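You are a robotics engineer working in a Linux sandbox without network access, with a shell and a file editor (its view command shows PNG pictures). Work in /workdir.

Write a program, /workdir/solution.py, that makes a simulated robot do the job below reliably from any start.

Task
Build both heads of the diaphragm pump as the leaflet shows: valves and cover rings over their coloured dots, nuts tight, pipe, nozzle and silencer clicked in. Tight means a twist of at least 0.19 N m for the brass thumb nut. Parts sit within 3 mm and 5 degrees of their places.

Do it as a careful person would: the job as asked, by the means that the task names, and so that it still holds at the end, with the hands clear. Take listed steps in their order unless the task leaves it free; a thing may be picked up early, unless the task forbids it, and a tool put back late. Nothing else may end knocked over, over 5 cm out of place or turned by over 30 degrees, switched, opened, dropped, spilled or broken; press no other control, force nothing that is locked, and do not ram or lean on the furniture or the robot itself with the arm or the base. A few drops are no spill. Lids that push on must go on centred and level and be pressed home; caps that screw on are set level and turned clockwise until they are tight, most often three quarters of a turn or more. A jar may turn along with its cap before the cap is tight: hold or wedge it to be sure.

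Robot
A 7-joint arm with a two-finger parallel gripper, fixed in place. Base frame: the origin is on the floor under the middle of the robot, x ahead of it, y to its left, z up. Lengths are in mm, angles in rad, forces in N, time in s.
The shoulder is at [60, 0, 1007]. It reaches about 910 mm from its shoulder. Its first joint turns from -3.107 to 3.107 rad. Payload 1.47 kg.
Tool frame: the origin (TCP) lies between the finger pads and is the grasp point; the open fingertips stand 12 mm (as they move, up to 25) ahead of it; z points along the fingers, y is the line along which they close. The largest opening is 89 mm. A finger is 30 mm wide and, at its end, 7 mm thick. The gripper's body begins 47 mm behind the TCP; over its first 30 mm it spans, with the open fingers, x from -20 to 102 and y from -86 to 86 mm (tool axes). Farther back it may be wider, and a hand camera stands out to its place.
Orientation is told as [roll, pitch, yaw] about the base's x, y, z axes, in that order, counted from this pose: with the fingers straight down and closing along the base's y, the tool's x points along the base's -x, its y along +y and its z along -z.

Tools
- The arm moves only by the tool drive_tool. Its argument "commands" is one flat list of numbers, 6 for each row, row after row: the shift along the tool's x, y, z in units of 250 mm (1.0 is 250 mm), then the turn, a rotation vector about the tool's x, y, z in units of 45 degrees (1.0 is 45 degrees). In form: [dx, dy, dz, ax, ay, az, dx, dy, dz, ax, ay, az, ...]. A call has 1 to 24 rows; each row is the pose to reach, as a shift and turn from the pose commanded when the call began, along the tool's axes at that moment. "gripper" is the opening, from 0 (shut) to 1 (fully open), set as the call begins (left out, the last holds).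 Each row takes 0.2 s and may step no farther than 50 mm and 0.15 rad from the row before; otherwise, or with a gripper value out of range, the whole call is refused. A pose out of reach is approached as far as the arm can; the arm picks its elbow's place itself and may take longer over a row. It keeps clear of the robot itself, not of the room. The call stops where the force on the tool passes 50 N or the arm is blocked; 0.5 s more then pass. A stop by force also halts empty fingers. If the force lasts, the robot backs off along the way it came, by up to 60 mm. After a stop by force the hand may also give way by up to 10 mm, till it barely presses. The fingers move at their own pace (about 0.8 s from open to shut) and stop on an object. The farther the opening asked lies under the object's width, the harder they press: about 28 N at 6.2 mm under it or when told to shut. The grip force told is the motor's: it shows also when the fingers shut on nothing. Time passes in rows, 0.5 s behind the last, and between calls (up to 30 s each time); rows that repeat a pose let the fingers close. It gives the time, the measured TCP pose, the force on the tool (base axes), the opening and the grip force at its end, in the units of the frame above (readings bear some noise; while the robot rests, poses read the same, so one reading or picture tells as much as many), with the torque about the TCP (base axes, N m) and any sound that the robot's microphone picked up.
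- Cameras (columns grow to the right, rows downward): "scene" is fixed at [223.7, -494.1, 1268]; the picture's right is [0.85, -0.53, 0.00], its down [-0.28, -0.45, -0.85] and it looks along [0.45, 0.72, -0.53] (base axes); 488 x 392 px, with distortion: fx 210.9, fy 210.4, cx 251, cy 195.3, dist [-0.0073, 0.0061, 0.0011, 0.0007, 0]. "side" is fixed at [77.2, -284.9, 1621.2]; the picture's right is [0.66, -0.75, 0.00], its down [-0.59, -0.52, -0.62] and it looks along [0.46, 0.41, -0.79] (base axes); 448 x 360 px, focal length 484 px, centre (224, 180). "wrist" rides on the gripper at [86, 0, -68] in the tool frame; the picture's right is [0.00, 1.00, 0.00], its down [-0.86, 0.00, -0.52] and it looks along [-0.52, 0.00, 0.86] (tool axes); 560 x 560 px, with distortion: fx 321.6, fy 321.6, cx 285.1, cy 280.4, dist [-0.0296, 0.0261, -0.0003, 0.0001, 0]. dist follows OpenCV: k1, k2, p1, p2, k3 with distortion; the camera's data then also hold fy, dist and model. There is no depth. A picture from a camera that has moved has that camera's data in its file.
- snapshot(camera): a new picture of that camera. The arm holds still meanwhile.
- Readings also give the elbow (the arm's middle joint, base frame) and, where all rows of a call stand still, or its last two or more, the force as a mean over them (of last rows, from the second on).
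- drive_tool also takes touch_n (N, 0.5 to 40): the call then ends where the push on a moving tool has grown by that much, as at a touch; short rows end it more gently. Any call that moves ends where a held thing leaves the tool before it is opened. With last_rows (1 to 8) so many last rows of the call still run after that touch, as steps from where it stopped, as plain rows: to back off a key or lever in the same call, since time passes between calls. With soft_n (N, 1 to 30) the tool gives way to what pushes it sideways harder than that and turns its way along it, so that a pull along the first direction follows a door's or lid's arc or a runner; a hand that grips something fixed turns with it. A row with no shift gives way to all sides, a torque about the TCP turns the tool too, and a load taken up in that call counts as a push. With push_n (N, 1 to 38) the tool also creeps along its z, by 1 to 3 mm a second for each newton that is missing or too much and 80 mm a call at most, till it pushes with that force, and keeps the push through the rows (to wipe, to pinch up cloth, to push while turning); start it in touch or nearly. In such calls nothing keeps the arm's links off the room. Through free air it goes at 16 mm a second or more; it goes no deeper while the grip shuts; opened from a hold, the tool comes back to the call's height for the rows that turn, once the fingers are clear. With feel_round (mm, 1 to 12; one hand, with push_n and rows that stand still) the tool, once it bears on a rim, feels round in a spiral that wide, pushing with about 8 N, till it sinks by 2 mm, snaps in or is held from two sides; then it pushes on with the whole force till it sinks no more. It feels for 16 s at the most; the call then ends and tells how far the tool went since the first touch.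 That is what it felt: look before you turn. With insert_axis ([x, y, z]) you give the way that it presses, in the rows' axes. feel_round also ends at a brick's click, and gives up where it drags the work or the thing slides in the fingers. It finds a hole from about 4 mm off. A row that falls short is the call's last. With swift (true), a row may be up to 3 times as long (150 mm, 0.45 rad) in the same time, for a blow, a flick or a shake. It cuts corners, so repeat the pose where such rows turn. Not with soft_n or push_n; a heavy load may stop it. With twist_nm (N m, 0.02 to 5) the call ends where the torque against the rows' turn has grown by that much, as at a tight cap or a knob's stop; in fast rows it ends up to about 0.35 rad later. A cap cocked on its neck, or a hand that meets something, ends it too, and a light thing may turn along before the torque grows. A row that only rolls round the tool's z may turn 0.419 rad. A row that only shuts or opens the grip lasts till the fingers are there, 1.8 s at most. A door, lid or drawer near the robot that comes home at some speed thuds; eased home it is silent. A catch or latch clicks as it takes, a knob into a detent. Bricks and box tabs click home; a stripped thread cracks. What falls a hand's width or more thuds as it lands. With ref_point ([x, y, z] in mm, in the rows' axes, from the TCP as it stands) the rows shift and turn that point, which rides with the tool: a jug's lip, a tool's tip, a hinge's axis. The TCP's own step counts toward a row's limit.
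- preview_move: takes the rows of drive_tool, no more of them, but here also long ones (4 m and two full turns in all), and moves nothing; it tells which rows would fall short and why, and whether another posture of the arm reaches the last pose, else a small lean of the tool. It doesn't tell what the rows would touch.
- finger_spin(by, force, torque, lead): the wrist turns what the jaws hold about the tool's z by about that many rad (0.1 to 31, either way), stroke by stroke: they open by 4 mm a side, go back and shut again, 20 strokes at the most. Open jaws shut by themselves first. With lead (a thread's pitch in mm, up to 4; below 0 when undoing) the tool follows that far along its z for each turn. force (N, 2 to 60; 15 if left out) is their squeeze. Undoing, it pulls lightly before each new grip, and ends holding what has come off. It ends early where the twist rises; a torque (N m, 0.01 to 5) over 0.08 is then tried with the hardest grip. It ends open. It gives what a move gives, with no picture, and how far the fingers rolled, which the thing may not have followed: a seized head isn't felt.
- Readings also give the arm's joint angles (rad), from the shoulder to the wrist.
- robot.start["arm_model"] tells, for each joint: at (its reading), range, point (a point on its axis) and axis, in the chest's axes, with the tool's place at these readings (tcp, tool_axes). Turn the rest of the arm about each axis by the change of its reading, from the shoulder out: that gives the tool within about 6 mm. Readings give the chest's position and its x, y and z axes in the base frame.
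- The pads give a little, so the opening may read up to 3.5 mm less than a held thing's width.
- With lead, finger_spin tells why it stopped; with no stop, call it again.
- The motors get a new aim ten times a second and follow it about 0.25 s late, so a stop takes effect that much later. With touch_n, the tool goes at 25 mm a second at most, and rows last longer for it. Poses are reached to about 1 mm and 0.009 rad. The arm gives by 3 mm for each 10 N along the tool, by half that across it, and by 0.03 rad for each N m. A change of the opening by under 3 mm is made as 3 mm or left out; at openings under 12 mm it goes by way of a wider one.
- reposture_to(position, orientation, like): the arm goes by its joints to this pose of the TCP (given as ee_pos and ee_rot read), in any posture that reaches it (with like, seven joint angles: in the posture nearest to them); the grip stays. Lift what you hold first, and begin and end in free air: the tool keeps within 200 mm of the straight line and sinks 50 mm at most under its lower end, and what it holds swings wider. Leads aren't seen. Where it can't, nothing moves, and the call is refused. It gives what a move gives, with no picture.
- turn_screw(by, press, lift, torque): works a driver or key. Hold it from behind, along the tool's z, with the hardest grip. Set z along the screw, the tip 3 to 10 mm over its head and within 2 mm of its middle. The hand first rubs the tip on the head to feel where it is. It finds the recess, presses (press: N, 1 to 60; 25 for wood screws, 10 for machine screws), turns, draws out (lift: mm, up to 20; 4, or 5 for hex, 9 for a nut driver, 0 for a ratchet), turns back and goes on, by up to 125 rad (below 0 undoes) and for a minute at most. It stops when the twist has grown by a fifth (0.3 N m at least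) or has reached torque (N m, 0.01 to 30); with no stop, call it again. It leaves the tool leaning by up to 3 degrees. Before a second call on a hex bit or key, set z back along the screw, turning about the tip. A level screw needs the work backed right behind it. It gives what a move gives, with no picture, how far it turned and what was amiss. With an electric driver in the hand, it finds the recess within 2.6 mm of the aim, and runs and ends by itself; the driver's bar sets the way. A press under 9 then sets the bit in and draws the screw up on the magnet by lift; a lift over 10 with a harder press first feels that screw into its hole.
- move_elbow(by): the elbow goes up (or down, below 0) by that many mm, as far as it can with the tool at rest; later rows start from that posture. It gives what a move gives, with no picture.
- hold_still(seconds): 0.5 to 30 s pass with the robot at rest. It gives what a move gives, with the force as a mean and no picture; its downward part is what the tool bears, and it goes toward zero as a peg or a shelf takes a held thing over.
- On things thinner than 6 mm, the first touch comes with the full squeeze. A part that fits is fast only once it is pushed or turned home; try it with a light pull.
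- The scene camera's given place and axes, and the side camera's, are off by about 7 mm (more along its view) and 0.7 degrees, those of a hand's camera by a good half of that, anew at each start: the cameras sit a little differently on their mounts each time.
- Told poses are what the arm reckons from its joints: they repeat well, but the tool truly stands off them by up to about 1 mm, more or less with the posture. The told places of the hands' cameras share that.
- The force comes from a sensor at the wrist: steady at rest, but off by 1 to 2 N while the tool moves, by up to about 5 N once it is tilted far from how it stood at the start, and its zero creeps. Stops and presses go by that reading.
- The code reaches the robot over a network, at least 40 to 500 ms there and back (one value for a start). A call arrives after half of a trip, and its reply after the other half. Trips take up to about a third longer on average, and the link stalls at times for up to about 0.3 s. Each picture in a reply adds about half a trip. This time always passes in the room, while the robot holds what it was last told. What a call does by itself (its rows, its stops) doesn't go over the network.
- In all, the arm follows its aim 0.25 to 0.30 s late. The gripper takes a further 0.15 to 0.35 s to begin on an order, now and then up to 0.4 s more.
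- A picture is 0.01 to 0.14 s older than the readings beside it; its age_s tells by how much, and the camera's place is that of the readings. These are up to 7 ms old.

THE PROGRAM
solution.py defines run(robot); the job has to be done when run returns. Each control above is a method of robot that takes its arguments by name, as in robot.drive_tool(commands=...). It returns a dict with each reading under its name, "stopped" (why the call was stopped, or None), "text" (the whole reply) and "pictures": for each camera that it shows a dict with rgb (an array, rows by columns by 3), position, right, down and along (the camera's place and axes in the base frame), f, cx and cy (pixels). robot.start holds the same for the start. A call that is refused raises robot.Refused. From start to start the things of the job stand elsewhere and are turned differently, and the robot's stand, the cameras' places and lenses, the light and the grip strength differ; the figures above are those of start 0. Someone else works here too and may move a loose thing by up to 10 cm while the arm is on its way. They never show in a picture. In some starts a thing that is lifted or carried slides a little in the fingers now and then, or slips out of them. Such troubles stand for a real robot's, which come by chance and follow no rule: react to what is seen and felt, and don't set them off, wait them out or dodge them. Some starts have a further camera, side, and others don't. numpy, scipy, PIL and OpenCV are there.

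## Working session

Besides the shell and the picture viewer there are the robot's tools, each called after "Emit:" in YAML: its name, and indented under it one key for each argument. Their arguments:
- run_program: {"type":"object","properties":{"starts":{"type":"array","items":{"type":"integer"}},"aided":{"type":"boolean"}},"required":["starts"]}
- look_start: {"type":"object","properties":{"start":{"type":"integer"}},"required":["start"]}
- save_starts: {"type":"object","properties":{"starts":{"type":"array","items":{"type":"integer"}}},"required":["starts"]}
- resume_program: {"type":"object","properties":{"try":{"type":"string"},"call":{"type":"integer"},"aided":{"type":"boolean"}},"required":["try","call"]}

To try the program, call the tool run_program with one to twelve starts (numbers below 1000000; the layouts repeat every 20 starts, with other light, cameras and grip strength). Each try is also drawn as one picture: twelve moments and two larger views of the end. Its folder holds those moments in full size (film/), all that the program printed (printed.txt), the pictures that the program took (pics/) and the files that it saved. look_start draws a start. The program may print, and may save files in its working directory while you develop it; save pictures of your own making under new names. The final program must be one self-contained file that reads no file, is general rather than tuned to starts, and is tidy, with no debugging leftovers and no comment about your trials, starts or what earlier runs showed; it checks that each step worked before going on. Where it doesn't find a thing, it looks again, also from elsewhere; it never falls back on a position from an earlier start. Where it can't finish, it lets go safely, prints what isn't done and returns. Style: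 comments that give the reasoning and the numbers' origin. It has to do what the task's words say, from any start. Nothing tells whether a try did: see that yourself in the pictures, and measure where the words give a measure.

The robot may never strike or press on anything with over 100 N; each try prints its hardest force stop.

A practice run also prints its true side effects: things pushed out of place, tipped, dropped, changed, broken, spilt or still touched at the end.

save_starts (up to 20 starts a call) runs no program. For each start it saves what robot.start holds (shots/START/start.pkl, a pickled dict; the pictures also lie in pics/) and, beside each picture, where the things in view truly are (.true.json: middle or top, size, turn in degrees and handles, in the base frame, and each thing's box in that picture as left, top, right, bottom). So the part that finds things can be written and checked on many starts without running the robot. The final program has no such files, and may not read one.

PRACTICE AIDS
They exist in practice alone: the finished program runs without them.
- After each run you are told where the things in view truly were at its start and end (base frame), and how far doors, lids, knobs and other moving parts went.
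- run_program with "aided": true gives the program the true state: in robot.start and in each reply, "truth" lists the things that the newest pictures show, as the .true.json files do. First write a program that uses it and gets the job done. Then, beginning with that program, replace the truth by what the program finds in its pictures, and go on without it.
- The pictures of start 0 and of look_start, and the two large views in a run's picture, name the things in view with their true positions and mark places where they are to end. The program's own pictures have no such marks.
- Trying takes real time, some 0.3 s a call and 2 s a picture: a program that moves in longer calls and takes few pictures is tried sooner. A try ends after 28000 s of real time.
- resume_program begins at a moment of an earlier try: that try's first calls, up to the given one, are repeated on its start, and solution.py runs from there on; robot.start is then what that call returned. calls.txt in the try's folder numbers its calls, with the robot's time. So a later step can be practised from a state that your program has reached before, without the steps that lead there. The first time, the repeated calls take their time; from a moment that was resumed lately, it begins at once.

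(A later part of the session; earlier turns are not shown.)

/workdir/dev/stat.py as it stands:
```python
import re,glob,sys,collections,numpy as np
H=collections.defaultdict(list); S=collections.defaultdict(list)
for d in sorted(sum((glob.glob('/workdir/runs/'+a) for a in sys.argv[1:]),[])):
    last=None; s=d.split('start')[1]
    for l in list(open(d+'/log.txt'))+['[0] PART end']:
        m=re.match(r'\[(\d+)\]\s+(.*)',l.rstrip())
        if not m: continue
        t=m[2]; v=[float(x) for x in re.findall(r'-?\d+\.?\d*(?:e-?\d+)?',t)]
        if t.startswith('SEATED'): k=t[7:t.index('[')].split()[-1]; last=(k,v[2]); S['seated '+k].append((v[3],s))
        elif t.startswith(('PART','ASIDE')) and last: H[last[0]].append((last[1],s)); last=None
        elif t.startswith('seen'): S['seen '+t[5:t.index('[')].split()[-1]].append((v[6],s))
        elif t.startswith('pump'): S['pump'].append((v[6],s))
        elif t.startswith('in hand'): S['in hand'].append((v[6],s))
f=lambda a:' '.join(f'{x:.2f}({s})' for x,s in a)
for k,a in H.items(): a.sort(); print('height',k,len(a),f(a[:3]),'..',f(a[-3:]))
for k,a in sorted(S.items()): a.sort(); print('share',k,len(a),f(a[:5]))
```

Emit:
run_program:
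  starts: [181,194,188,189,192,193,196,197,198,199,180,182]

```text
start 181: the program ran to its end; ended at 4143 s after 1892 calls; force stops 0; side effects: none; picture: runs/027_start181/film.png
truly, at the start (base frame, mm): pump crankcase middle [461.0, -58.0, 784.0], turned 10.0 degrees; black diaphragm middle [528.0, 257.0, 736.0], turned -90.0 degrees; cream valve block middle [323.0, -260.0, 732.0], turned 5.0 degrees; green check valve middle [405.0, 187.0, 730.0], turned -120.0 degrees; red check valve middle [351.0, 87.0, 730.0], turned -10.0 degrees; blue head cover middle [491.0, -326.0, 734.0], turned -111.0 degrees; black diaphragm middle [528.0, 193.0, 736.0], turned -90.0 degrees; cream valve block middle [304.0, -88.0, 732.0], turned 178.0 degrees; green check valve middle [337.0, 188.0, 730.0], turned 90.0 degrees; red check valve middle [287.0, -8.0, 730.0], turned -11.0 degrees; silver head cover middle [477.0, -224.0, 734.0], turned -97.0 degrees; brass thumb nut middle [654.0, 243.0, 727.0], turned 161.0 degrees; brass thumb nut middle [608.0, 150.0, 727.0], turned -106.0 degrees; brass thumb nut middle [401.0, 251.0, 727.0], turned -159.0 degrees; brass thumb nut middle [297.0, 168.0, 727.0], turned -117.0 degrees; copper bridge pipe middle [473.0, 174.0, 751.0], turned -90.0 degrees
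truly, at the end (base frame, mm): pump crankcase middle [461.0, -58.0, 784.0], turned 10.0 degrees; black diaphragm middle [524.0, -98.0, 785.0], turned 5.0 degrees; cream valve block middle [524.0, -99.0, 798.0], turned 9.0 degrees; green check valve middle [510.0, -101.0, 811.0], turned -125.0 degrees; red check valve middle [429.0, -114.0, 811.0], turned -111.0 degrees; blue head cover middle [416.0, -117.0, 824.0], turned 10.0 degrees; black diaphragm middle [415.0, -117.0, 785.0], turned -154.0 degrees; cream valve block middle [415.0, -117.0, 798.0], turned -170.0 degrees; green check valve middle [402.0, -119.0, 811.0], turned 67.0 degrees; red check valve middle [538.0, -96.0, 811.0], turned -75.0 degrees; silver head cover middle [524.0, -99.0, 824.0], turned 9.0 degrees; brass thumb nut middle [410.0, -82.0, 845.0], turned 134.0 degrees; brass thumb nut middle [421.0, -152.0, 845.0], turned 132.0 degrees; brass thumb nut middle [530.0, -133.0, 845.0], turned 160.0 degrees; brass thumb nut middle [518.0, -63.0, 845.0], turned -157.0 degrees; copper bridge pipe middle [470.0, -107.0, 852.0], turned -171.0 degrees
Trouble: the part slipped out of the fingers. Looking again.
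Trouble: the diaphragm is no longer where it was seen. Looking again.
Trouble: no diaphragm was found. Looking again.
Trouble: the part slipped out of the fingers. Looking again.

start 194: the program ran to its end; ended at 3164 s after 1389 calls; force stops 0; side effects: none; picture: runs/027_start194/film.png
truly, at the start (base frame, mm): pump crankcase middle [553.0, -93.0, 784.0], turned -4.0 degrees; black diaphragm middle [578.0, 207.0, 736.0], turned -90.0 degrees; cream valve block middle [397.0, -78.0, 732.0], turned 177.0 degrees; green check valve middle [429.0, 136.0, 730.0], turned 101.0 degrees; red check valve middle [418.0, 39.0, 730.0], turned 176.0 degrees; blue head cover middle [616.0, -359.0, 734.0], turned -94.0 degrees; black diaphragm middle [578.0, 143.0, 736.0], turned -90.0 degrees; cream valve block middle [367.0, -351.0, 732.0], turned 93.0 degrees; green check valve middle [311.0, -61.0, 730.0], turned 179.0 degrees; red check valve middle [338.0, -206.0, 730.0], turned 45.0 degrees; silver head cover middle [554.0, -268.0, 734.0], turned -97.0 degrees; brass thumb nut middle [395.0, 223.0, 727.0], turned 5.0 degrees; brass thumb nut middle [341.0, 45.0, 727.0], turned -132.0 degrees; brass thumb nut middle [455.0, 83.0, 727.0], turned 20.0 degrees; brass thumb nut middle [361.0, 142.0, 727.0], turned 83.0 degrees; copper bridge pipe middle [523.0, 124.0, 751.0], turned -90.0 degrees
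truly, at the end (base frame, mm): pump crankcase middle [553.0, -93.0, 784.0], turned -4.0 degrees; black diaphragm middle [604.0, -147.0, 785.0], turned 176.0 degrees; cream valve block middle [494.0, -139.0, 798.0], turned 176.0 degrees; green check valve middle [480.0, -138.0, 811.0], turned 77.0 degrees; red check valve middle [508.0, -140.0, 811.0], turned 77.0 degrees; blue head cover middle [495.0, -139.0, 824.0], turned -4.0 degrees; black diaphragm middle [494.0, -139.0, 785.0], turned -169.0 degrees; cream valve block middle [604.0, -147.0, 798.0], turned -4.0 degrees; green check valve middle [590.0, -146.0, 811.0], turned -171.0 degrees; red check valve middle [618.0, -148.0, 811.0], turned -1.0 degrees; silver head cover middle [605.0, -147.0, 824.0], turned -4.0 degrees; brass thumb nut middle [606.0, -111.0, 845.0], turned -57.0 degrees; brass thumb nut middle [492.0, -174.0, 845.0], turned -71.0 degrees; brass thumb nut middle [601.0, -182.0, 845.0], turned -60.0 degrees; brass thumb nut middle [497.0, -104.0, 845.0], turned 20.0 degrees; copper bridge pipe middle [549.0, -143.0, 852.0], turned 176.0 degrees
Trouble: the red valve is no longer where it was seen. Looking again.
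Trouble: the part slipped out of the fingers. Looking again.
Trouble: a move was stopped: stopped in row 1: the held thing left the tool; the commanded pose is now the measured one. Looking again.
Trouble: the thumb nut is no longer where it was seen. Looking again.
Trouble: the thumb nut does not sit right. Looking again.

start 188: the program ran to its end; ended at 2343 s after 975 calls; force stops 0; side effects: none; picture: runs/027_start188/film.png
truly, at the start (base frame, mm): pump crankcase middle [436.0, 60.0, 784.0], turned -4.0 degrees; black diaphragm middle [501.0, 397.0, 736.0], turned -87.0 degrees; cream valve block middle [355.0, -92.0, 732.0], turned 89.0 degrees; green check valve middle [334.0, 195.0, 730.0], turned -33.0 degrees; red check valve middle [379.0, 277.0, 730.0], turned 180.0 degrees; blue head cover middle [638.0, -221.0, 734.0], turned -80.0 degrees; black diaphragm middle [505.0, 333.0, 736.0], turned -87.0 degrees; cream valve block middle [401.0, -221.0, 732.0], turned -5.0 degrees; green check valve middle [596.0, 209.0, 730.0], turned -122.0 degrees; red check valve middle [629.0, 109.0, 730.0], turned -170.0 degrees; silver head cover middle [493.0, -104.0, 734.0], turned -117.0 degrees; brass thumb nut middle [350.0, 237.0, 727.0], turned 118.0 degrees; brass thumb nut middle [514.0, 200.0, 727.0], turned -58.0 degrees; brass thumb nut middle [378.0, 334.0, 727.0], turned 61.0 degrees; brass thumb nut middle [366.0, 393.0, 727.0], turned -28.0 degrees; copper bridge pipe middle [451.0, 311.0, 751.0], turned -87.0 degrees
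truly, at the end (base frame, mm): pump crankcase middle [436.0, 60.0, 784.0], turned -4.0 degrees; black diaphragm middle [488.0, 6.0, 785.0], turned -49.0 degrees; cream valve block middle [378.0, 14.0, 798.0], turned 177.0 degrees; green check valve middle [364.0, 15.0, 811.0], turned -37.0 degrees; red check valve middle [502.0, 5.0, 811.0], turned -141.0 degrees; blue head cover middle [378.0, 14.0, 824.0], turned -4.0 degrees; black diaphragm middle [378.0, 14.0, 785.0], turned -19.0 degrees; cream valve block middle [488.0, 6.0, 798.0], turned 176.0 degrees; green check valve middle [474.0, 8.0, 811.0], turned -172.0 degrees; red check valve middle [392.0, 13.0, 811.0], turned 126.0 degrees; silver head cover middle [488.0, 7.0, 824.0], turned -4.0 degrees; brass thumb nut middle [375.0, -21.0, 845.0], turned 57.0 degrees; brass thumb nut middle [485.0, -29.0, 845.0], turned -149.0 degrees; brass thumb nut middle [380.0, 49.0, 845.0], turned 46.0 degrees; brass thumb nut middle [490.0, 42.0, 845.0], turned -75.0 degrees; copper bridge pipe middle [433.0, 11.0, 852.0], turned 176.0 degrees
Trouble: the valve block is no longer where it was seen. Looking again.

start 189: the program ran to its end; ended at 1997 s after 869 calls; force stops 0; side effects: none; picture: runs/027_start189/film.png
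truly, at the start (base frame, mm): pump crankcase middle [450.0, 65.0, 784.0], turned 89.0 degrees; black diaphragm middle [458.0, 385.0, 736.0], turned -87.0 degrees; cream valve block middle [283.0, -10.0, 732.0], turned 53.0 degrees; green check valve middle [286.0, 191.0, 730.0], turned 18.0 degrees; red check valve middle [511.0, 200.0, 730.0], turned -144.0 degrees; blue head cover middle [542.0, -174.0, 734.0], turned -97.0 degrees; black diaphragm middle [462.0, 321.0, 736.0], turned -87.0 degrees; cream valve block middle [243.0, 110.0, 732.0], turned 6.0 degrees; green check valve middle [325.0, 343.0, 730.0], turned -146.0 degrees; red check valve middle [445.0, 180.0, 730.0], turned 170.0 degrees; silver head cover middle [392.0, -111.0, 734.0], turned -88.0 degrees; brass thumb nut middle [533.0, 418.0, 727.0], turned -87.0 degrees; brass thumb nut middle [282.0, 368.0, 727.0], turned 124.0 degrees; brass thumb nut middle [222.0, 296.0, 727.0], turned -154.0 degrees; brass thumb nut middle [243.0, 511.0, 727.0], turned -167.0 degrees; copper bridge pipe middle [408.0, 299.0, 751.0], turned -87.0 degrees
truly, at the end (base frame, mm): pump crankcase middle [450.0, 65.0, 784.0], turned 89.0 degrees; black diaphragm middle [499.0, 10.0, 785.0], turned -106.0 degrees; cream valve block middle [500.0, 120.0, 798.0], turned 88.0 degrees; green check valve middle [500.0, 106.0, 811.0], turned 61.0 degrees; blue head cover middle [499.0, 10.0, 824.0], turned 89.0 degrees; black diaphragm middle [500.0, 120.0, 785.0], turned -76.0 degrees; cream valve block middle [500.0, 10.0, 798.0], turned -91.0 degrees; green check valve middle [499.0, -4.0, 811.0], turned -56.0 degrees; red check valve middle [499.0, 24.0, 811.0], turned 64.0 degrees; silver head cover middle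 [501.0, 120.0, 824.0], turned 89.0 degrees; brass thumb nut middle [535.0, 9.0, 845.0], turned -145.0 degrees; brass thumb nut middle [464.0, 10.0, 845.0], turned 52.0 degrees; brass thumb nut middle [536.0, 119.0, 845.0], turned 148.0 degrees; brass thumb nut middle [465.0, 120.0, 845.0], turned 122.0 degrees; copper bridge pipe middle [500.0, 65.0, 852.0], turned -91.0 degrees; green inlet nozzle middle [499.0, -4.0, 848.0], turned 148.0 degrees

start 192: the program ran to its end; ended at 3069 s after 1365 calls; force stops 0; side effects: none; picture: runs/027_start192/film.png
truly, at the start (base frame, mm): pump crankcase middle [580.0, 37.0, 784.0], turned 78.0 degrees; black diaphragm middle [661.0, 318.0, 736.0], turned -108.0 degrees; cream valve block middle [401.0, -135.0, 732.0], turned 129.0 degrees; green check valve middle [540.0, 430.0, 730.0], turned 128.0 degrees; red check valve middle [497.0, 231.0, 730.0], turned -128.0 degrees; blue head cover middle [623.0, -213.0, 734.0], turned -102.0 degrees; black diaphragm middle [641.0, 257.0, 736.0], turned -108.0 degrees; cream valve block middle [446.0, -241.0, 732.0], turned -69.0 degrees; green check valve middle [704.0, 411.0, 730.0], turned -156.0 degrees; red check valve middle [414.0, 256.0, 730.0], turned -170.0 degrees; silver head cover middle [545.0, -129.0, 734.0], turned -90.0 degrees; brass thumb nut middle [802.0, 308.0, 727.0], turned -3.0 degrees; brass thumb nut middle [496.0, 429.0, 727.0], turned 86.0 degrees; brass thumb nut middle [450.0, 214.0, 727.0], turned 109.0 degrees; brass thumb nut middle [398.0, 306.0, 727.0], turned -163.0 degrees; copper bridge pipe middle [583.0, 255.0, 751.0], turned -108.0 degrees
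truly, at the end (base frame, mm): pump crankcase middle [580.0, 37.0, 784.0], turned 78.0 degrees; black diaphragm middle [617.0, -27.0, 785.0], turned -117.0 degrees; cream valve block middle [618.0, -27.0, 798.0], turned 78.0 degrees; green check valve middle [615.0, -41.0, 811.0], turned -168.0 degrees; red check valve middle [621.0, -13.0, 811.0], turned -170.0 degrees; blue head cover middle [618.0, -27.0, 824.0], turned 78.0 degrees; black diaphragm middle [640.0, 81.0, 785.0], turned -87.0 degrees; cream valve block middle [640.0, 81.0, 798.0], turned -102.0 degrees; green check valve middle [637.0, 67.0, 811.0], turned -140.0 degrees; red check valve middle [643.0, 95.0, 811.0], turned 152.0 degrees; silver head cover middle [640.0, 81.0, 824.0], turned 78.0 degrees; brass thumb nut middle [652.0, -34.0, 845.0], turned 82.0 degrees; brass thumb nut middle [605.0, 88.0, 845.0], turned 2.0 degrees; brass thumb nut middle [675.0, 73.0, 845.0], turned 69.0 degrees; brass thumb nut middle [582.0, -20.0, 845.0], turned 147.0 degrees; copper bridge pipe middle [629.0, 27.0, 852.0], turned -102.0 degrees
Trouble: the red valve is no longer where it was seen. Looking again.
Trouble: the part slipped out of the fingers. Looking again.

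start 193: the program ran to its end; ended at 2960 s after 1301 calls; force stops 0; side effects: none; picture: runs/027_start193/film.png
truly, at the start (base frame, mm): pump crankcase middle [534.0, -80.0, 784.0], turned -180.0 degrees; black diaphragm middle [599.0, 234.0, 736.0], turned -84.0 degrees; cream valve block middle [378.0, -223.0, 732.0], turned 60.0 degrees; green check valve middle [355.0, 202.0, 730.0], turned -127.0 degrees; red check valve middle [383.0, -30.0, 730.0], turned -93.0 degrees; blue head cover middle [557.0, -363.0, 734.0], turned -74.0 degrees; black diaphragm middle [606.0, 171.0, 736.0], turned -84.0 degrees; cream valve block middle [433.0, -353.0, 732.0], turned 80.0 degrees; green check valve middle [684.0, 282.0, 730.0], turned 85.0 degrees; red check valve middle [489.0, 144.0, 730.0], turned -86.0 degrees; silver head cover middle [586.0, -248.0, 734.0], turned -110.0 degrees; brass thumb nut middle [483.0, 199.0, 727.0], turned 1.0 degrees; brass thumb nut middle [406.0, 130.0, 727.0], turned 104.0 degrees; brass thumb nut middle [431.0, 208.0, 727.0], turned -1.0 degrees; brass thumb nut middle [396.0, 29.0, 727.0], turned -8.0 degrees; copper bridge pipe middle [553.0, 146.0, 751.0], turned -84.0 degrees
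truly, at the end (base frame, mm): pump crankcase middle [534.0, -80.0, 784.0], turned -180.0 degrees; black diaphragm middle [589.0, -29.0, 785.0], turned 179.0 degrees; cream valve block middle [479.0, -29.0, 798.0], turned 0.0 degrees; green check valve middle [603.0, -29.0, 811.0], turned 52.0 degrees; red check valve middle [465.0, -30.0, 811.0], turned 177.0 degrees; blue head cover middle [589.0, -29.0, 824.0], turned -180.0 degrees; black diaphragm middle [479.0, -29.0, 785.0], turned -164.0 degrees; cream valve block middle [589.0, -29.0, 798.0], turned 1.0 degrees; green check valve middle [493.0, -30.0, 811.0], turned 55.0 degrees; red check valve middle [575.0, -29.0, 811.0], turned 169.0 degrees; silver head cover middle [479.0, -30.0, 824.0], turned -180.0 degrees; brass thumb nut middle [479.0, -65.0, 845.0], turned -41.0 degrees; brass thumb nut middle [479.0, 6.0, 845.0], turned 79.0 degrees; brass thumb nut middle [589.0, -65.0, 845.0], turned -43.0 degrees; brass thumb nut middle [589.0, 6.0, 845.0], turned -150.0 degrees; copper bridge pipe middle [534.0, -29.0, 852.0], turned -180.0 degrees
Trouble: the valve block is no longer where it was seen. Looking again.
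Trouble: the part slipped out of the fingers. Looking again.
Trouble: the green valve did not stay where it was put. Looking again.

start 196: the program ran to its end; ended at 2112 s after 996 calls; force stops 0; side effects: none; picture: runs/027_start196/film.png
truly, at the start (base frame, mm): pump crankcase middle [552.0, 10.0, 784.0], turned 162.0 degrees; black diaphragm middle [678.0, 307.0, 736.0], turned -90.0 degrees; cream valve block middle [466.0, -158.0, 732.0], turned -86.0 degrees; green check valve middle [595.0, 371.0, 730.0], turned -6.0 degrees; red check valve middle [483.0, 223.0, 730.0], turned -96.0 degrees; blue head cover middle [552.0, -282.0, 734.0], turned -101.0 degrees; black diaphragm middle [678.0, 243.0, 736.0], turned -90.0 degrees; cream valve block middle [745.0, -68.0, 732.0], turned -16.0 degrees; green check valve middle [528.0, 224.0, 730.0], turned 109.0 degrees; red check valve middle [412.0, 170.0, 730.0], turned -71.0 degrees; silver head cover middle [669.0, -189.0, 734.0], turned -88.0 degrees; brass thumb nut middle [837.0, 309.0, 727.0], turned -78.0 degrees; brass thumb nut middle [751.0, 370.0, 727.0], turned 140.0 degrees; brass thumb nut middle [487.0, 354.0, 727.0], turned 37.0 degrees; brass thumb nut middle [740.0, 20.0, 727.0], turned -180.0 degrees; copper bridge pipe middle [623.0, 224.0, 751.0], turned -90.0 degrees
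truly, at the end (base frame, mm): pump crankcase middle [552.0, 10.0, 784.0], turned 162.0 degrees; black diaphragm middle [620.0, 41.0, 785.0], turned -63.0 degrees; cream valve block middle [515.0, 74.0, 798.0], turned -18.0 degrees; green check valve middle [528.0, 70.0, 811.0], turned -98.0 degrees; red check valve middle [606.0, 45.0, 811.0], turned -52.0 degrees; blue head cover middle [619.0, 40.0, 824.0], turned 163.0 degrees; black diaphragm middle [515.0, 75.0, 785.0], turned -33.0 degrees; cream valve block middle [620.0, 40.0, 798.0], turned -18.0 degrees; green check valve middle [632.0, 36.0, 811.0], turned 61.0 degrees; red check valve middle [502.0, 79.0, 811.0], turned -29.0 degrees; silver head cover middle [515.0, 74.0, 824.0], turned 162.0 degrees; brass thumb nut middle [630.0, 74.0, 845.0], turned -47.0 degrees; brass thumb nut middle [504.0, 41.0, 845.0], turned 137.0 degrees; brass thumb nut middle [608.0, 7.0, 845.0], turned -25.0 degrees; brass thumb nut middle [526.0, 108.0, 845.0], turned -149.0 degrees; copper bridge pipe middle [567.0, 57.0, 852.0], turned 162.0 degrees
Trouble: the green valve is no longer where it was seen. Looking again.

start 197: the program ran to its end; ended at 1898 s after 880 calls; force stops 0; side effects: none; picture: runs/027_start197/film.png
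truly, at the start (base frame, mm): pump crankcase middle [600.0, -100.0, 784.0], turned -90.0 degrees; black diaphragm middle [635.0, 188.0, 736.0], turned -85.0 degrees; cream valve block middle [470.0, 49.0, 732.0], turned 78.0 degrees; green check valve middle [495.0, 164.0, 730.0], turned 69.0 degrees; red check valve middle [399.0, -118.0, 730.0], turned 51.0 degrees; blue head cover middle [538.0, -373.0, 734.0], turned -73.0 degrees; black diaphragm middle [641.0, 124.0, 736.0], turned -85.0 degrees; cream valve block middle [431.0, -246.0, 732.0], turned 174.0 degrees; green check valve middle [492.0, 221.0, 730.0], turned 143.0 degrees; red check valve middle [428.0, 207.0, 730.0], turned 92.0 degrees; silver head cover middle [577.0, -270.0, 734.0], turned -76.0 degrees; brass thumb nut middle [552.0, 256.0, 727.0], turned -17.0 degrees; brass thumb nut middle [628.0, 288.0, 727.0], turned 132.0 degrees; brass thumb nut middle [383.0, -27.0, 727.0], turned -62.0 degrees; brass thumb nut middle [460.0, -141.0, 727.0], turned 44.0 degrees; copper bridge pipe middle [588.0, 100.0, 751.0], turned -85.0 degrees
truly, at the end (base frame, mm): pump crankcase middle [600.0, -100.0, 784.0], turned -90.0 degrees; black diaphragm middle [550.0, -45.0, 785.0], turned -120.0 degrees; cream valve block middle [550.0, -45.0, 798.0], turned 90.0 degrees; green check valve middle [550.0, -141.0, 811.0], turned 56.0 degrees; red check valve middle [550.0, -59.0, 811.0], turned 98.0 degrees; blue head cover middle [551.0, -45.0, 824.0], turned -90.0 degrees; black diaphragm middle [550.0, -155.0, 785.0], turned -104.0 degrees; cream valve block middle [550.0, -155.0, 798.0], turned -90.0 degrees; green check valve middle [550.0, -31.0, 811.0], turned 24.0 degrees; red check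 valve middle [550.0, -169.0, 811.0], turned -33.0 degrees; silver head cover middle [551.0, -155.0, 824.0], turned -90.0 degrees; brass thumb nut middle [586.0, -45.0, 845.0], turned -88.0 degrees; brass thumb nut middle [515.0, -45.0, 845.0], turned 90.0 degrees; brass thumb nut middle [515.0, -155.0, 845.0], turned -108.0 degrees; brass thumb nut middle [586.0, -155.0, 845.0], turned -167.0 degrees; copper bridge pipe middle [551.0, -100.0, 852.0], turned 90.0 degrees

start 198: the program ran to its end; ended at 2401 s after 1081 calls; force stops 0; side effects: none; picture: runs/027_start198/film.png
truly, at the start (base frame, mm): pump crankcase middle [671.0, 311.0, 784.0], turned -46.0 degrees; black diaphragm middle [474.0, 555.0, 736.0], turned -45.0 degrees; cream valve block middle [664.0, 83.0, 732.0], turned -23.0 degrees; green check valve middle [277.0, 439.0, 730.0], turned 127.0 degrees; red check valve middle [577.0, 379.0, 730.0], turned 68.0 degrees; blue head cover middle [794.0, 38.0, 734.0], turned -45.0 degrees; black diaphragm middle [520.0, 510.0, 736.0], turned -45.0 degrees; cream valve block middle [504.0, 222.0, 732.0], turned 61.0 degrees; green check valve middle [431.0, 286.0, 730.0], turned -118.0 degrees; red check valve middle [243.0, 412.0, 730.0], turned -53.0 degrees; silver head cover middle [816.0, 255.0, 734.0], turned -32.0 degrees; brass thumb nut middle [408.0, 346.0, 727.0], turned -57.0 degrees; brass thumb nut middle [292.0, 485.0, 727.0], turned -41.0 degrees; brass thumb nut middle [644.0, 484.0, 727.0], turned -81.0 degrees; brass thumb nut middle [384.0, 567.0, 727.0], turned -122.0 degrees; copper bridge pipe middle [494.0, 457.0, 751.0], turned -45.0 degrees
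truly, at the end (base frame, mm): pump crankcase middle [671.0, 311.0, 784.0], turned -46.0 degrees; black diaphragm middle [673.0, 236.0, 785.0], turned -76.0 degrees; cream valve block middle [673.0, 236.0, 798.0], turned -46.0 degrees; green check valve middle [588.0, 326.0, 811.0], turned 11.0 degrees; red check valve middle [607.0, 306.0, 811.0], turned -23.0 degrees; blue head cover middle [598.0, 316.0, 824.0], turned -46.0 degrees; black diaphragm middle [597.0, 316.0, 785.0], turned -61.0 degrees; cream valve block middle [597.0, 316.0, 798.0], turned 135.0 degrees; green check valve middle [664.0, 247.0, 811.0], turned -122.0 degrees; red check valve middle [683.0, 226.0, 811.0], turned -157.0 degrees; silver head cover middle [674.0, 237.0, 824.0], turned -46.0 degrees; brass thumb nut middle [623.0, 340.0, 845.0], turned -83.0 degrees; brass thumb nut middle [699.0, 261.0, 845.0], turned -85.0 degrees; brass thumb nut middle [572.0, 291.0, 845.0], turned -97.0 degrees; brass thumb nut middle [648.0, 212.0, 845.0], turned 135.0 degrees; copper bridge pipe middle [636.0, 276.0, 852.0], turned 134.0 degrees
Trouble: the green valve is no longer where it was seen. Looking again.
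Trouble: the green valve is no longer where it was seen. Looking again.

start 199: the program ran to its end; ended at 1929 s after 911 calls; force stops 0; side effects: none; picture: runs/027_start199/film.png
truly, at the start (base frame, mm): pump crankcase middle [603.0, -78.0, 784.0], turned -88.0 degrees; black diaphragm middle [628.0, 208.0, 736.0], turned -97.0 degrees; cream valve block middle [443.0, -320.0, 732.0], turned -67.0 degrees; green check valve middle [482.0, 88.0, 730.0], turned 163.0 degrees; red check valve middle [388.0, 60.0, 730.0], turned -118.0 degrees; blue head cover middle [580.0, -320.0, 734.0], turned -117.0 degrees; black diaphragm middle [621.0, 144.0, 736.0], turned -97.0 degrees; cream valve block middle [419.0, -134.0, 732.0], turned 23.0 degrees; green check valve middle [484.0, 165.0, 730.0], turned -152.0 degrees; red check valve middle [577.0, 288.0, 730.0], turned -75.0 degrees; silver head cover middle [524.0, -217.0, 734.0], turned -96.0 degrees; brass thumb nut middle [397.0, 282.0, 727.0], turned 32.0 degrees; brass thumb nut middle [411.0, -35.0, 727.0], turned 42.0 degrees; brass thumb nut middle [456.0, 19.0, 727.0], turned 0.0 degrees; brass thumb nut middle [451.0, 239.0, 727.0], turned 25.0 degrees; copper bridge pipe middle [564.0, 132.0, 751.0], turned -97.0 degrees
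truly, at the end (base frame, mm): pump crankcase middle [603.0, -78.0, 784.0], turned -88.0 degrees; black diaphragm middle [551.0, -24.0, 785.0], turned -132.0 degrees; cream valve block middle [555.0, -134.0, 798.0], turned -87.0 degrees; green check valve middle [551.0, -10.0, 811.0], turned 148.0 degrees; red check valve middle [556.0, -148.0, 811.0], turned -130.0 degrees; blue head cover middle [552.0, -24.0, 824.0], turned -88.0 degrees; black diaphragm middle [555.0, -134.0, 785.0], turned -103.0 degrees; cream valve block middle [551.0, -24.0, 798.0], turned 92.0 degrees; green check valve middle [555.0, -120.0, 811.0], turned 103.0 degrees; red check valve middle [552.0, -38.0, 811.0], turned 149.0 degrees; silver head cover middle [556.0, -134.0, 824.0], turned -88.0 degrees; brass thumb nut middle [516.0, -25.0, 845.0], turned -22.0 degrees; brass thumb nut middle [591.0, -133.0, 845.0], turned -86.0 degrees; brass thumb nut middle [520.0, -135.0, 845.0], turned -133.0 degrees; brass thumb nut middle [587.0, -23.0, 845.0], turned -7.0 degrees; copper bridge pipe middle [554.0, -79.0, 852.0], turned 92.0 degrees

start 180: the program ran to its end; ended at 2220 s after 1024 calls; force stops 0; side effects: none; picture: runs/027_start180/film.png
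truly, at the start (base frame, mm): pump crankcase middle [574.0, 88.0, 784.0], turned -117.0 degrees; black diaphragm middle [592.0, 447.0, 736.0], turned -79.0 degrees; cream valve block middle [450.0, -75.0, 732.0], turned -90.0 degrees; green check valve middle [694.0, 314.0, 730.0], turned -173.0 degrees; red check valve middle [681.0, 260.0, 730.0], turned 150.0 degrees; blue head cover middle [630.0, -175.0, 734.0], turned -85.0 degrees; black diaphragm middle [603.0, 384.0, 736.0], turned -79.0 degrees; cream valve block middle [491.0, -172.0, 732.0], turned -17.0 degrees; green check valve middle [386.0, 187.0, 730.0], turned 161.0 degrees; red check valve middle [470.0, 352.0, 730.0], turned 2.0 degrees; silver head cover middle [580.0, -75.0, 734.0], turned -90.0 degrees; brass thumb nut middle [379.0, 10.0, 727.0], turned -87.0 degrees; brass thumb nut middle [495.0, 534.0, 727.0], turned 54.0 degrees; brass thumb nut middle [468.0, 289.0, 727.0], turned 30.0 degrees; brass thumb nut middle [745.0, 449.0, 727.0], turned 21.0 degrees; copper bridge pipe middle [553.0, 355.0, 751.0], turned -79.0 degrees
truly, at the end (base frame, mm): pump crankcase middle [574.0, 88.0, 784.0], turned -117.0 degrees; black diaphragm middle [554.0, 159.0, 785.0], turned -132.0 degrees; cream valve block middle [504.0, 62.0, 798.0], turned 63.0 degrees; green check valve middle [511.0, 74.0, 811.0], turned -155.0 degrees; red check valve middle [498.0, 49.0, 811.0], turned 94.0 degrees; blue head cover middle [554.0, 159.0, 824.0], turned -117.0 degrees; black diaphragm middle [504.0, 61.0, 785.0], turned -102.0 degrees; cream valve block middle [553.0, 159.0, 798.0], turned 64.0 degrees; green check valve middle [560.0, 172.0, 811.0], turned 98.0 degrees; red check valve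 middle [548.0, 147.0, 811.0], turned 20.0 degrees; silver head cover middle [505.0, 61.0, 824.0], turned -117.0 degrees; brass thumb nut middle [536.0, 45.0, 845.0], turned -65.0 degrees; brass thumb nut middle [472.0, 77.0, 845.0], turned 10.0 degrees; brass thumb nut middle [522.0, 175.0, 845.0], turned -7.0 degrees; brass thumb nut middle [585.0, 143.0, 845.0], turned 27.0 degrees; copper bridge pipe middle [530.0, 110.0, 852.0], turned -117.0 degrees
Trouble: the valve block is no longer where it was seen. Looking again.
Trouble: the part slipped out of the fingers. Looking again.

start 182: the program ran to its end; ended at 2015 s after 868 calls; force stops 0; side effects: none; picture: runs/027_start182/film.png
truly, at the start (base frame, mm): pump crankcase middle [539.0, -12.0, 784.0], turned -91.0 degrees; black diaphragm middle [585.0, 286.0, 736.0], turned -89.0 degrees; cream valve block middle [379.0, -194.0, 732.0], turned -83.0 degrees; green check valve middle [333.0, 65.0, 730.0], turned 31.0 degrees; red check valve middle [372.0, 219.0, 730.0], turned -4.0 degrees; blue head cover middle [584.0, -328.0, 734.0], turned -119.0 degrees; black diaphragm middle [586.0, 222.0, 736.0], turned -89.0 degrees; cream valve block middle [406.0, -287.0, 732.0], turned 78.0 degrees; green check valve middle [314.0, -22.0, 730.0], turned 5.0 degrees; red check valve middle [388.0, 71.0, 730.0], turned -48.0 degrees; silver head cover middle [524.0, -218.0, 734.0], turned -75.0 degrees; brass thumb nut middle [358.0, 137.0, 727.0], turned 26.0 degrees; brass thumb nut middle [373.0, 262.0, 727.0], turned -121.0 degrees; brass thumb nut middle [368.0, -47.0, 727.0], turned 170.0 degrees; brass thumb nut middle [411.0, -111.0, 727.0], turned -18.0 degrees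; copper bridge pipe middle [532.0, 202.0, 751.0], turned -89.0 degrees
truly, at the end (base frame, mm): pump crankcase middle [539.0, -12.0, 784.0], turned -91.0 degrees; black diaphragm middle [489.0, 44.0, 785.0], turned -106.0 degrees; cream valve block middle [490.0, 43.0, 798.0], turned -90.0 degrees; green check valve middle [488.0, -53.0, 811.0], turned 1.0 degrees; red check valve middle [488.0, -81.0, 811.0], turned 172.0 degrees; blue head cover middle [490.0, 43.0, 824.0], turned -91.0 degrees; black diaphragm middle [488.0, -67.0, 785.0], turned -105.0 degrees; cream valve block middle [488.0, -67.0, 798.0], turned 89.0 degrees; green check valve middle [490.0, 57.0, 811.0], turned 94.0 degrees; red check valve middle [490.0, 29.0, 811.0], turned -64.0 degrees; silver head cover middle [489.0, -67.0, 824.0], turned -91.0 degrees; brass thumb nut middle [454.0, 44.0, 845.0], turned -10.0 degrees; brass thumb nut middle [523.0, -67.0, 845.0], turned -177.0 degrees; brass thumb nut middle [452.0, -66.0, 845.0], turned -9.0 degrees; brass thumb nut middle [525.0, 43.0, 845.0], turned -64.0 degrees; copper bridge pipe middle [489.0, -12.0, 852.0], turned 89.0 degrees
```

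```bash
cd /workdir && python3 dev/stat.py '027_*'; grep -c "Not done" runs/027_*/printed.txt; for d in runs/027_*; do echo $d; grep -E "TROUBLE|RETRY|felt|PUSH|ASIDE|RIGHT" $d/log.txt | cut -c1-150; done; ls runs/027_start181/film
```

```text
height diaphragm 24 -0.40(196) -0.17(182) -0.17(188) .. 0.57(193) 0.71(197) 0.75(180)
height block 24 -0.91(194) -0.81(197) -0.69(182) .. 0.40(194) 0.44(188) 0.53(196)
height valve 48 -0.54(192) -0.34(196) -0.30(196) .. 0.91(180) 1.31(189) 1.34(199)
height cover 24 -1.30(180) -1.19(197) -1.14(194) .. 0.39(197) 0.48(193) 0.50(188)
height nut 49 -3.29(194) -0.71(182) -0.57(194) .. 0.64(197) 0.70(188) 0.70(192)
height pipe 12 0.62(194) 1.22(181) 1.25(180) .. 2.10(182) 2.24(189) 2.33(196)
height nozzle 12 -1.93(193) -1.25(182) -0.95(194) .. 0.27(188) 1.20(198) 1.37(180)
height silencer 12 -1.59(180) -1.14(193) -1.02(194) .. 0.04(189) 0.05(199) 0.08(192)
share in hand 235 0.50(198) 0.54(198) 0.55(198) 0.56(181) 0.57(194)
share pump 479 0.54(194) 0.55(196) 0.58(192) 0.58(194) 0.58(192)
share seated block 24 0.80(180) 0.81(189) 0.82(192) 0.82(189) 0.83(198)
share seated cover 24 0.76(180) 0.78(198) 0.80(182) 0.80(197) 0.81(196)
share seated diaphragm 24 0.78(182) 0.79(198) 0.79(198) 0.80(196) 0.85(197)
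share seated nozzle 12 0.71(182) 0.73(198) 0.79(197) 0.80(180) 0.81(192)
share seated nut 97 0.73(198) 0.74(192) 0.75(198) 0.79(199) 0.80(194)
share seated pipe 24 0.64(196) 0.68(198) 0.69(198) 0.69(197) 0.70(192)
share seated silencer 21 0.62(192) 0.65(198) 0.67(180) 0.68(192) 0.71(198)
share seated valve 48 0.68(198) 0.69(198) 0.71(192) 0.73(197) 0.77(196)
share seen block 30 0.01(188) 0.09(180) 0.11(193) 0.79(180) 0.79(182)
share seen cover 30 0.73(198) 0.73(182) 0.76(180) 0.76(188) 0.77(188)
share seen diaphragm 28 0.00(181) 0.80(181) 0.83(197) 0.85(199) 0.85(198)
share seen nozzle 12 0.86(192) 0.86(199) 0.86(181) 0.93(194) 0.94(182)
share seen nut 67 0.48(194) 0.54(194) 0.55(181) 0.62(197) 0.63(198)
share seen pipe 12 0.62(192) 0.64(198) 0.67(197) 0.68(181) 0.70(188)
share seen silencer 12 0.81(182) 0.82(198) 0.83(180) 0.85(196) 0.86(197)
share seen valve 60 0.01(196) 0.01(192) 0.05(194) 0.47(198) 0.47(198)
runs/027_start180/printed.txt:0
runs/027_start181/printed.txt:0
runs/027_start182/printed.txt:0
runs/027_start188/printed.txt:0
runs/027_start189/printed.txt:0
runs/027_start192/printed.txt:0
runs/027_start193/printed.txt:0
runs/027_start194/printed.txt:0
runs/027_start196/printed.txt:0
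runs/027_start197/printed.txt:0
runs/027_start198/printed.txt:0
runs/027_start199/printed.txt:0
runs/027_start180
[140] TROUBLE the valve block is no longer where it was seen
[206] ASIDE valve block [481.89 -30.72] [460. -40.] [0. 0.]
[262] felt [-0.79  0.79 -0.21] [ -1.1 -13.1  10. ]
[339] felt [-1.21  0.05 -0.43] [ 0.  -0.2  0.4]
[376] felt [-1.44 -0.27  0.27] [0.2 0.  0. ]
[413] felt [-0.5   0.03  0.01] [ 0.4 -0.2  0.2]
[589] TROUBLE the part slipped out of the fingers
[694] felt [-1.31 -0.48  4.84] [0.3 0.  0.5]
[706] ASIDE thumb nut [743.95 448.5 ] [ 620. -100.] [0. 0.]
[941] felt [-0.97 -0.58  4.54] [-0.1 -0.5  0.8]
[1007] felt [-0.61 -0.6  -0.46] [ 0.  -0.4  0.1]
runs/027_start181
[54] ASIDE silver cover [ 477.48 -222.93] [ 520. -220.] [0. 0.]
[156] TROUBLE the part slipped out of the fingers
[349] TROUBLE the diaphragm is no longer where it was seen
[521] TROUBLE no diaphragm was found
[679] ASIDE diaphragm [587.95 -79.52] [360. 140.] [180. 180.]
[747] ASIDE diaphragm [359.78 138.66] [360.14 139.86] [180.    74.48]
[876] felt [-0.74  0.57 -1.39] [0.2 0.3 0.9]
[982] felt [-0.93 -0.12  0.15] [-0.2  0.   1. ]
[1017] felt [ 0.48 -0.15  0.92] [-0.3  0.1  0.2]
[1207] felt [-0.78  0.1   3.7 ] [ 0.  -0.3  0.2]
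[1256] felt [ 0.29 -0.03  4.83] [-0.8  0.2  0.9]
[1336] TROUBLE the part slipped out of the fingers
[1401] ASIDE thumb nut [645.08 198.13] [ 500. -260.] [180. 180.]
[1479] ASIDE thumb nut [ 501.96 -262.64] [ 506.75 -257.21] [180.   101.46]
[1559] ASIDE thumb nut [ 509.71 -252.55] [ 499.43 -261.37] [90.   11.46]
[1672] felt [-0.06 -0.13  4.34] [-0.6 -0.2  1.2]
[1871] felt [-0.49  0.1   1.51] [-0.1  0.1  0.9]
runs/027_start182
[54] ASIDE thumb nut [ 410.68 -112.77] [ 600. -120.] [0. 0.]
[306] felt [-0.89  0.06 -0.12] [-0.2  0.3  0.2]
[385] felt [-0.44  0.77 -0.5 ] [-0.1  0.1  0.7]
[690] felt [-0.17  0.64  1.04] [ 0.2 -0.4  0.8]
[766] felt [-1.5   1.94  5.61] [1.  0.5 0.2]
[828] felt [-0.56  0.62  0.61] [-0.2  0.5  1.2]
runs/027_start188
[139] ASIDE valve block [356.  -92.8] [620. -40.] [0. 0.]
[178] TROUBLE the valve block is no longer where it was seen
[430] felt [-1.89 -0.08  0.44] [-0.5 -0.1  1.4]
[472] ASIDE silver cover [ 494.09 -105.21] [ 480. -160.] [0. 0.]
[701] felt [-1.16 -0.43  5.32] [-0.2  0.6  0.5]
[879] felt [-1.11 -0.17  5.08] [-0.3  0.3  0.1]
[934] felt [-0.91 -0.07  0.95] [-0.2  0.1  0.4]
runs/027_start189
[129] ASIDE valve block [243.73 108.33] [320. 460.] [0. 0.]
[767] felt [-0.77 -0.96  5.45] [-0.3 -1.1  0.9]
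runs/027_start192
[243] felt [-0.87 -0.43  0.4 ] [-0.3  0.1  0.3]
[257] TROUBLE the red valve is no longer where it was seen
[364] felt [-1.67  0.04 -0.56] [ 0.1 -0.1  0.5]
[368] ASIDE green valve [704.52 408.25] [480. 340.] [0. 0.]
[459] TROUBLE the part slipped out of the fingers
[531] ASIDE green valve [568.52 427.04] [489.24 336.17] [90. 90.]
[594] ASIDE green valve [488.77 331.44] [420.   121.99] [90.   11.46]
[748] ASIDE blue cover [ 623.57 -215.73] [ 540. -160.] [0. 0.]
[899] felt [-0.76 -0.04  4.02] [-0.2  0.1  1.2]
[959] PUSH thumb nut [763.72 291.63 748.22] [772.95 295.45 748.22] [-97.5    0.    18.91]
[1012] ASIDE thumb nut [802.42 306.27] [ 540. -160.] [0. 0.]
[1260] felt [ 2.07 -0.2   4.21] [-0.3 -0.5  0.9]
runs/027_start193
[178] TROUBLE the valve block is no longer where it was seen
[362] felt [-1.93  0.53 -0.23] [ 0.5  0.4 -0.1]
[385] TROUBLE the part slipped out of the fingers
[455] PUSH green valve [504.64  46.82 747.07] [554.64  46.82 747.07] [-150.      0.     37.82]
[508] TROUBLE the green valve did not stay where it was put
[577] ASIDE green valve [566.07  68.77] [ 432.93 -267.07] [90. 90.]
[653] ASIDE green valve [ 446.89 -253.49] [ 440.   -261.99] [90.   11.46]
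[893] ASIDE thumb nut [396.92  29.85] [ 460. -280.] [0. 0.]
[1044] felt [-1.13  0.6   4.72] [0.  0.8 0.5]
[1128] felt [0.02 0.09 1.57] [-0.6 -0.4  1.4]
[1203] felt [2.41 0.66 9.16] [-1.3 -0.3  3.2]
[1285] felt [-0.43 -0.7   0.59] [-0.1  0.3  0.7]
runs/027_start194
[55] ASIDE silver cover [ 553.69 -268.43] [ 500. -280.] [0. 0.]
[274] felt [-1.34  0.27  0.12] [0.4 0.  1.2]
[287] TROUBLE the red valve is no longer where it was seen
[391] felt [-0.84  0.55 -0.5 ] [-0.3  0.1  0.5]
[472] felt [-1.35  0.05 -0.65] [-0.5  0.   0.1]
[616] TROUBLE the part slipped out of the fingers
[619] TROUBLE a move was stopped: stopped in row 1: the held thing left the tool; the commanded pose is now the measured one
[699] TROUBLE the thumb nut is no longer where it was seen
[805] TROUBLE the thumb nut does not sit right
[871] ASIDE thumb nut [ 491.68 -175.18] [380.  -12.7] [179.99 101.46]
[942] ASIDE thumb nut [381.88  -9.18] [ 539.43 -301.37] [90.   11.46]
[1275] felt [1.73 1.28 4.74] [ 1.4 -0.2 -0.6]
runs/027_start196
[85] felt [-0.75 -0.71  0.38] [ 0.9 -0.1  0.4]
[161] felt [ 0.97 -1.33 -0.28] [-5.4  5.   6.8]
[235] felt [-0.49 -0.43  0.52] [0.  0.  0.9]
[273] felt [ 0.1  -0.93 -0.26] [-0.4 -0.7  0.3]
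[286] TROUBLE the green valve is no longer where it was seen
[466] felt [1.82 1.4  0.19] [-0.5  0.2  0.4]
[503] felt [ 1.43  1.62 -1.83] [-4.5 -0.5 10.1]
[538] felt [-1.53  0.3   6.07] [0.2 0.5 0.4]
[587] felt [-1.08  0.36  5.16] [0.  0.2 0.4]
[599] ASIDE thumb nut [835.41 312.98] [ 680. -120.] [0. 0.]
[671] felt [1.26 0.67 5.15] [-0.3  0.   1. ]
[683] ASIDE thumb nut [749.46 374.27] [ 680. -120.] [0. 0.]
[759] felt [-0.84  0.14  6.14] [0.3 0.7 0.8]
[885] felt [-1.45  1.44  4.75] [-1.4  0.5  1.7]
[952] felt [-0.55  0.65  1.21] [-0.2  0.4  0.6]
runs/027_start197
[241] felt [-0.79  0.48 -0.64] [0.  0.2 0.4]
[280] felt [-0.83  0.55 -0.63] [-0.1  0.1  0.4]
[321] felt [-0.25  0.46 -0.38] [0.2 0.7 0.4]
[442] ASIDE thumb nut [ 461.3  -139.84] [ 560. -300.] [0. 0.]
[550] felt [ 1.73 -0.01  4.48] [0.1 0.2 0.4]
[773] felt [-0.06  0.73  8.5 ] [ 0.2 -5.9  8.8]
runs/027_start198
[52] ASIDE silver cover [816.55 255.89] [360. 420.] [0. 0.]
[265] felt [-0.59 -0.31  0.33] [-0.2 -0.1  0.7]
[299] felt [-0.48 -1.04 -0.14] [0.  0.  0.9]
[314] TROUBLE the green valve is no longer where it was seen
[393] TROUBLE the green valve is no longer where it was seen
[499] felt [-0.57 -0.04  0.03] [0.2 0.4 0.5]
[540] felt [-2.41 -0.84  0.24] [0.4 0.7 0.3]
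[624] ASIDE thumb nut [643.73 484.94] [680. 100.] [0. 0.]
[785] felt [-0.91 -0.22  5.84] [ 0.  -0.2  0.8]
[884] felt [-0.27 -0.04  0.52] [ 4.9 -2.6  8. ]
[964] felt [0.78 0.91 5.71] [0.1 0.2 0.1]
runs/027_start199
[54] ASIDE silver cover [ 523.7  -217.39] [ 660. -220.] [0. 0.]
[154] felt [-0.12  0.74 -0.34] [-2.4 -0.9  8.7]
[268] felt [-1.18  0.16  0.02] [-0.3 -0.1  0.9]
[345] felt [-2.64  0.58  0.56] [ 0.1 -0.1 -0.1]
[460] ASIDE thumb nut [456.22  18.51] [ 480. -280.] [0. 0.]
[523] felt [-0.48  0.04  5.38] [-0.2  0.2  1.5]
[663] felt [-0.84  0.01  5.19] [0.6 0.1 0.5]
[796] felt [-0.81  1.96  3.69] [ 0.3  0.6 -0.6]
00_0s.png
01_82s.png
02_208s.png
03_327s.png
04_650s.png
05_1003s.png
06_1377s.png
07_1892s.png
08_2652s.png
09_3142s.png
10_3718s.png
11_4143s.png
```

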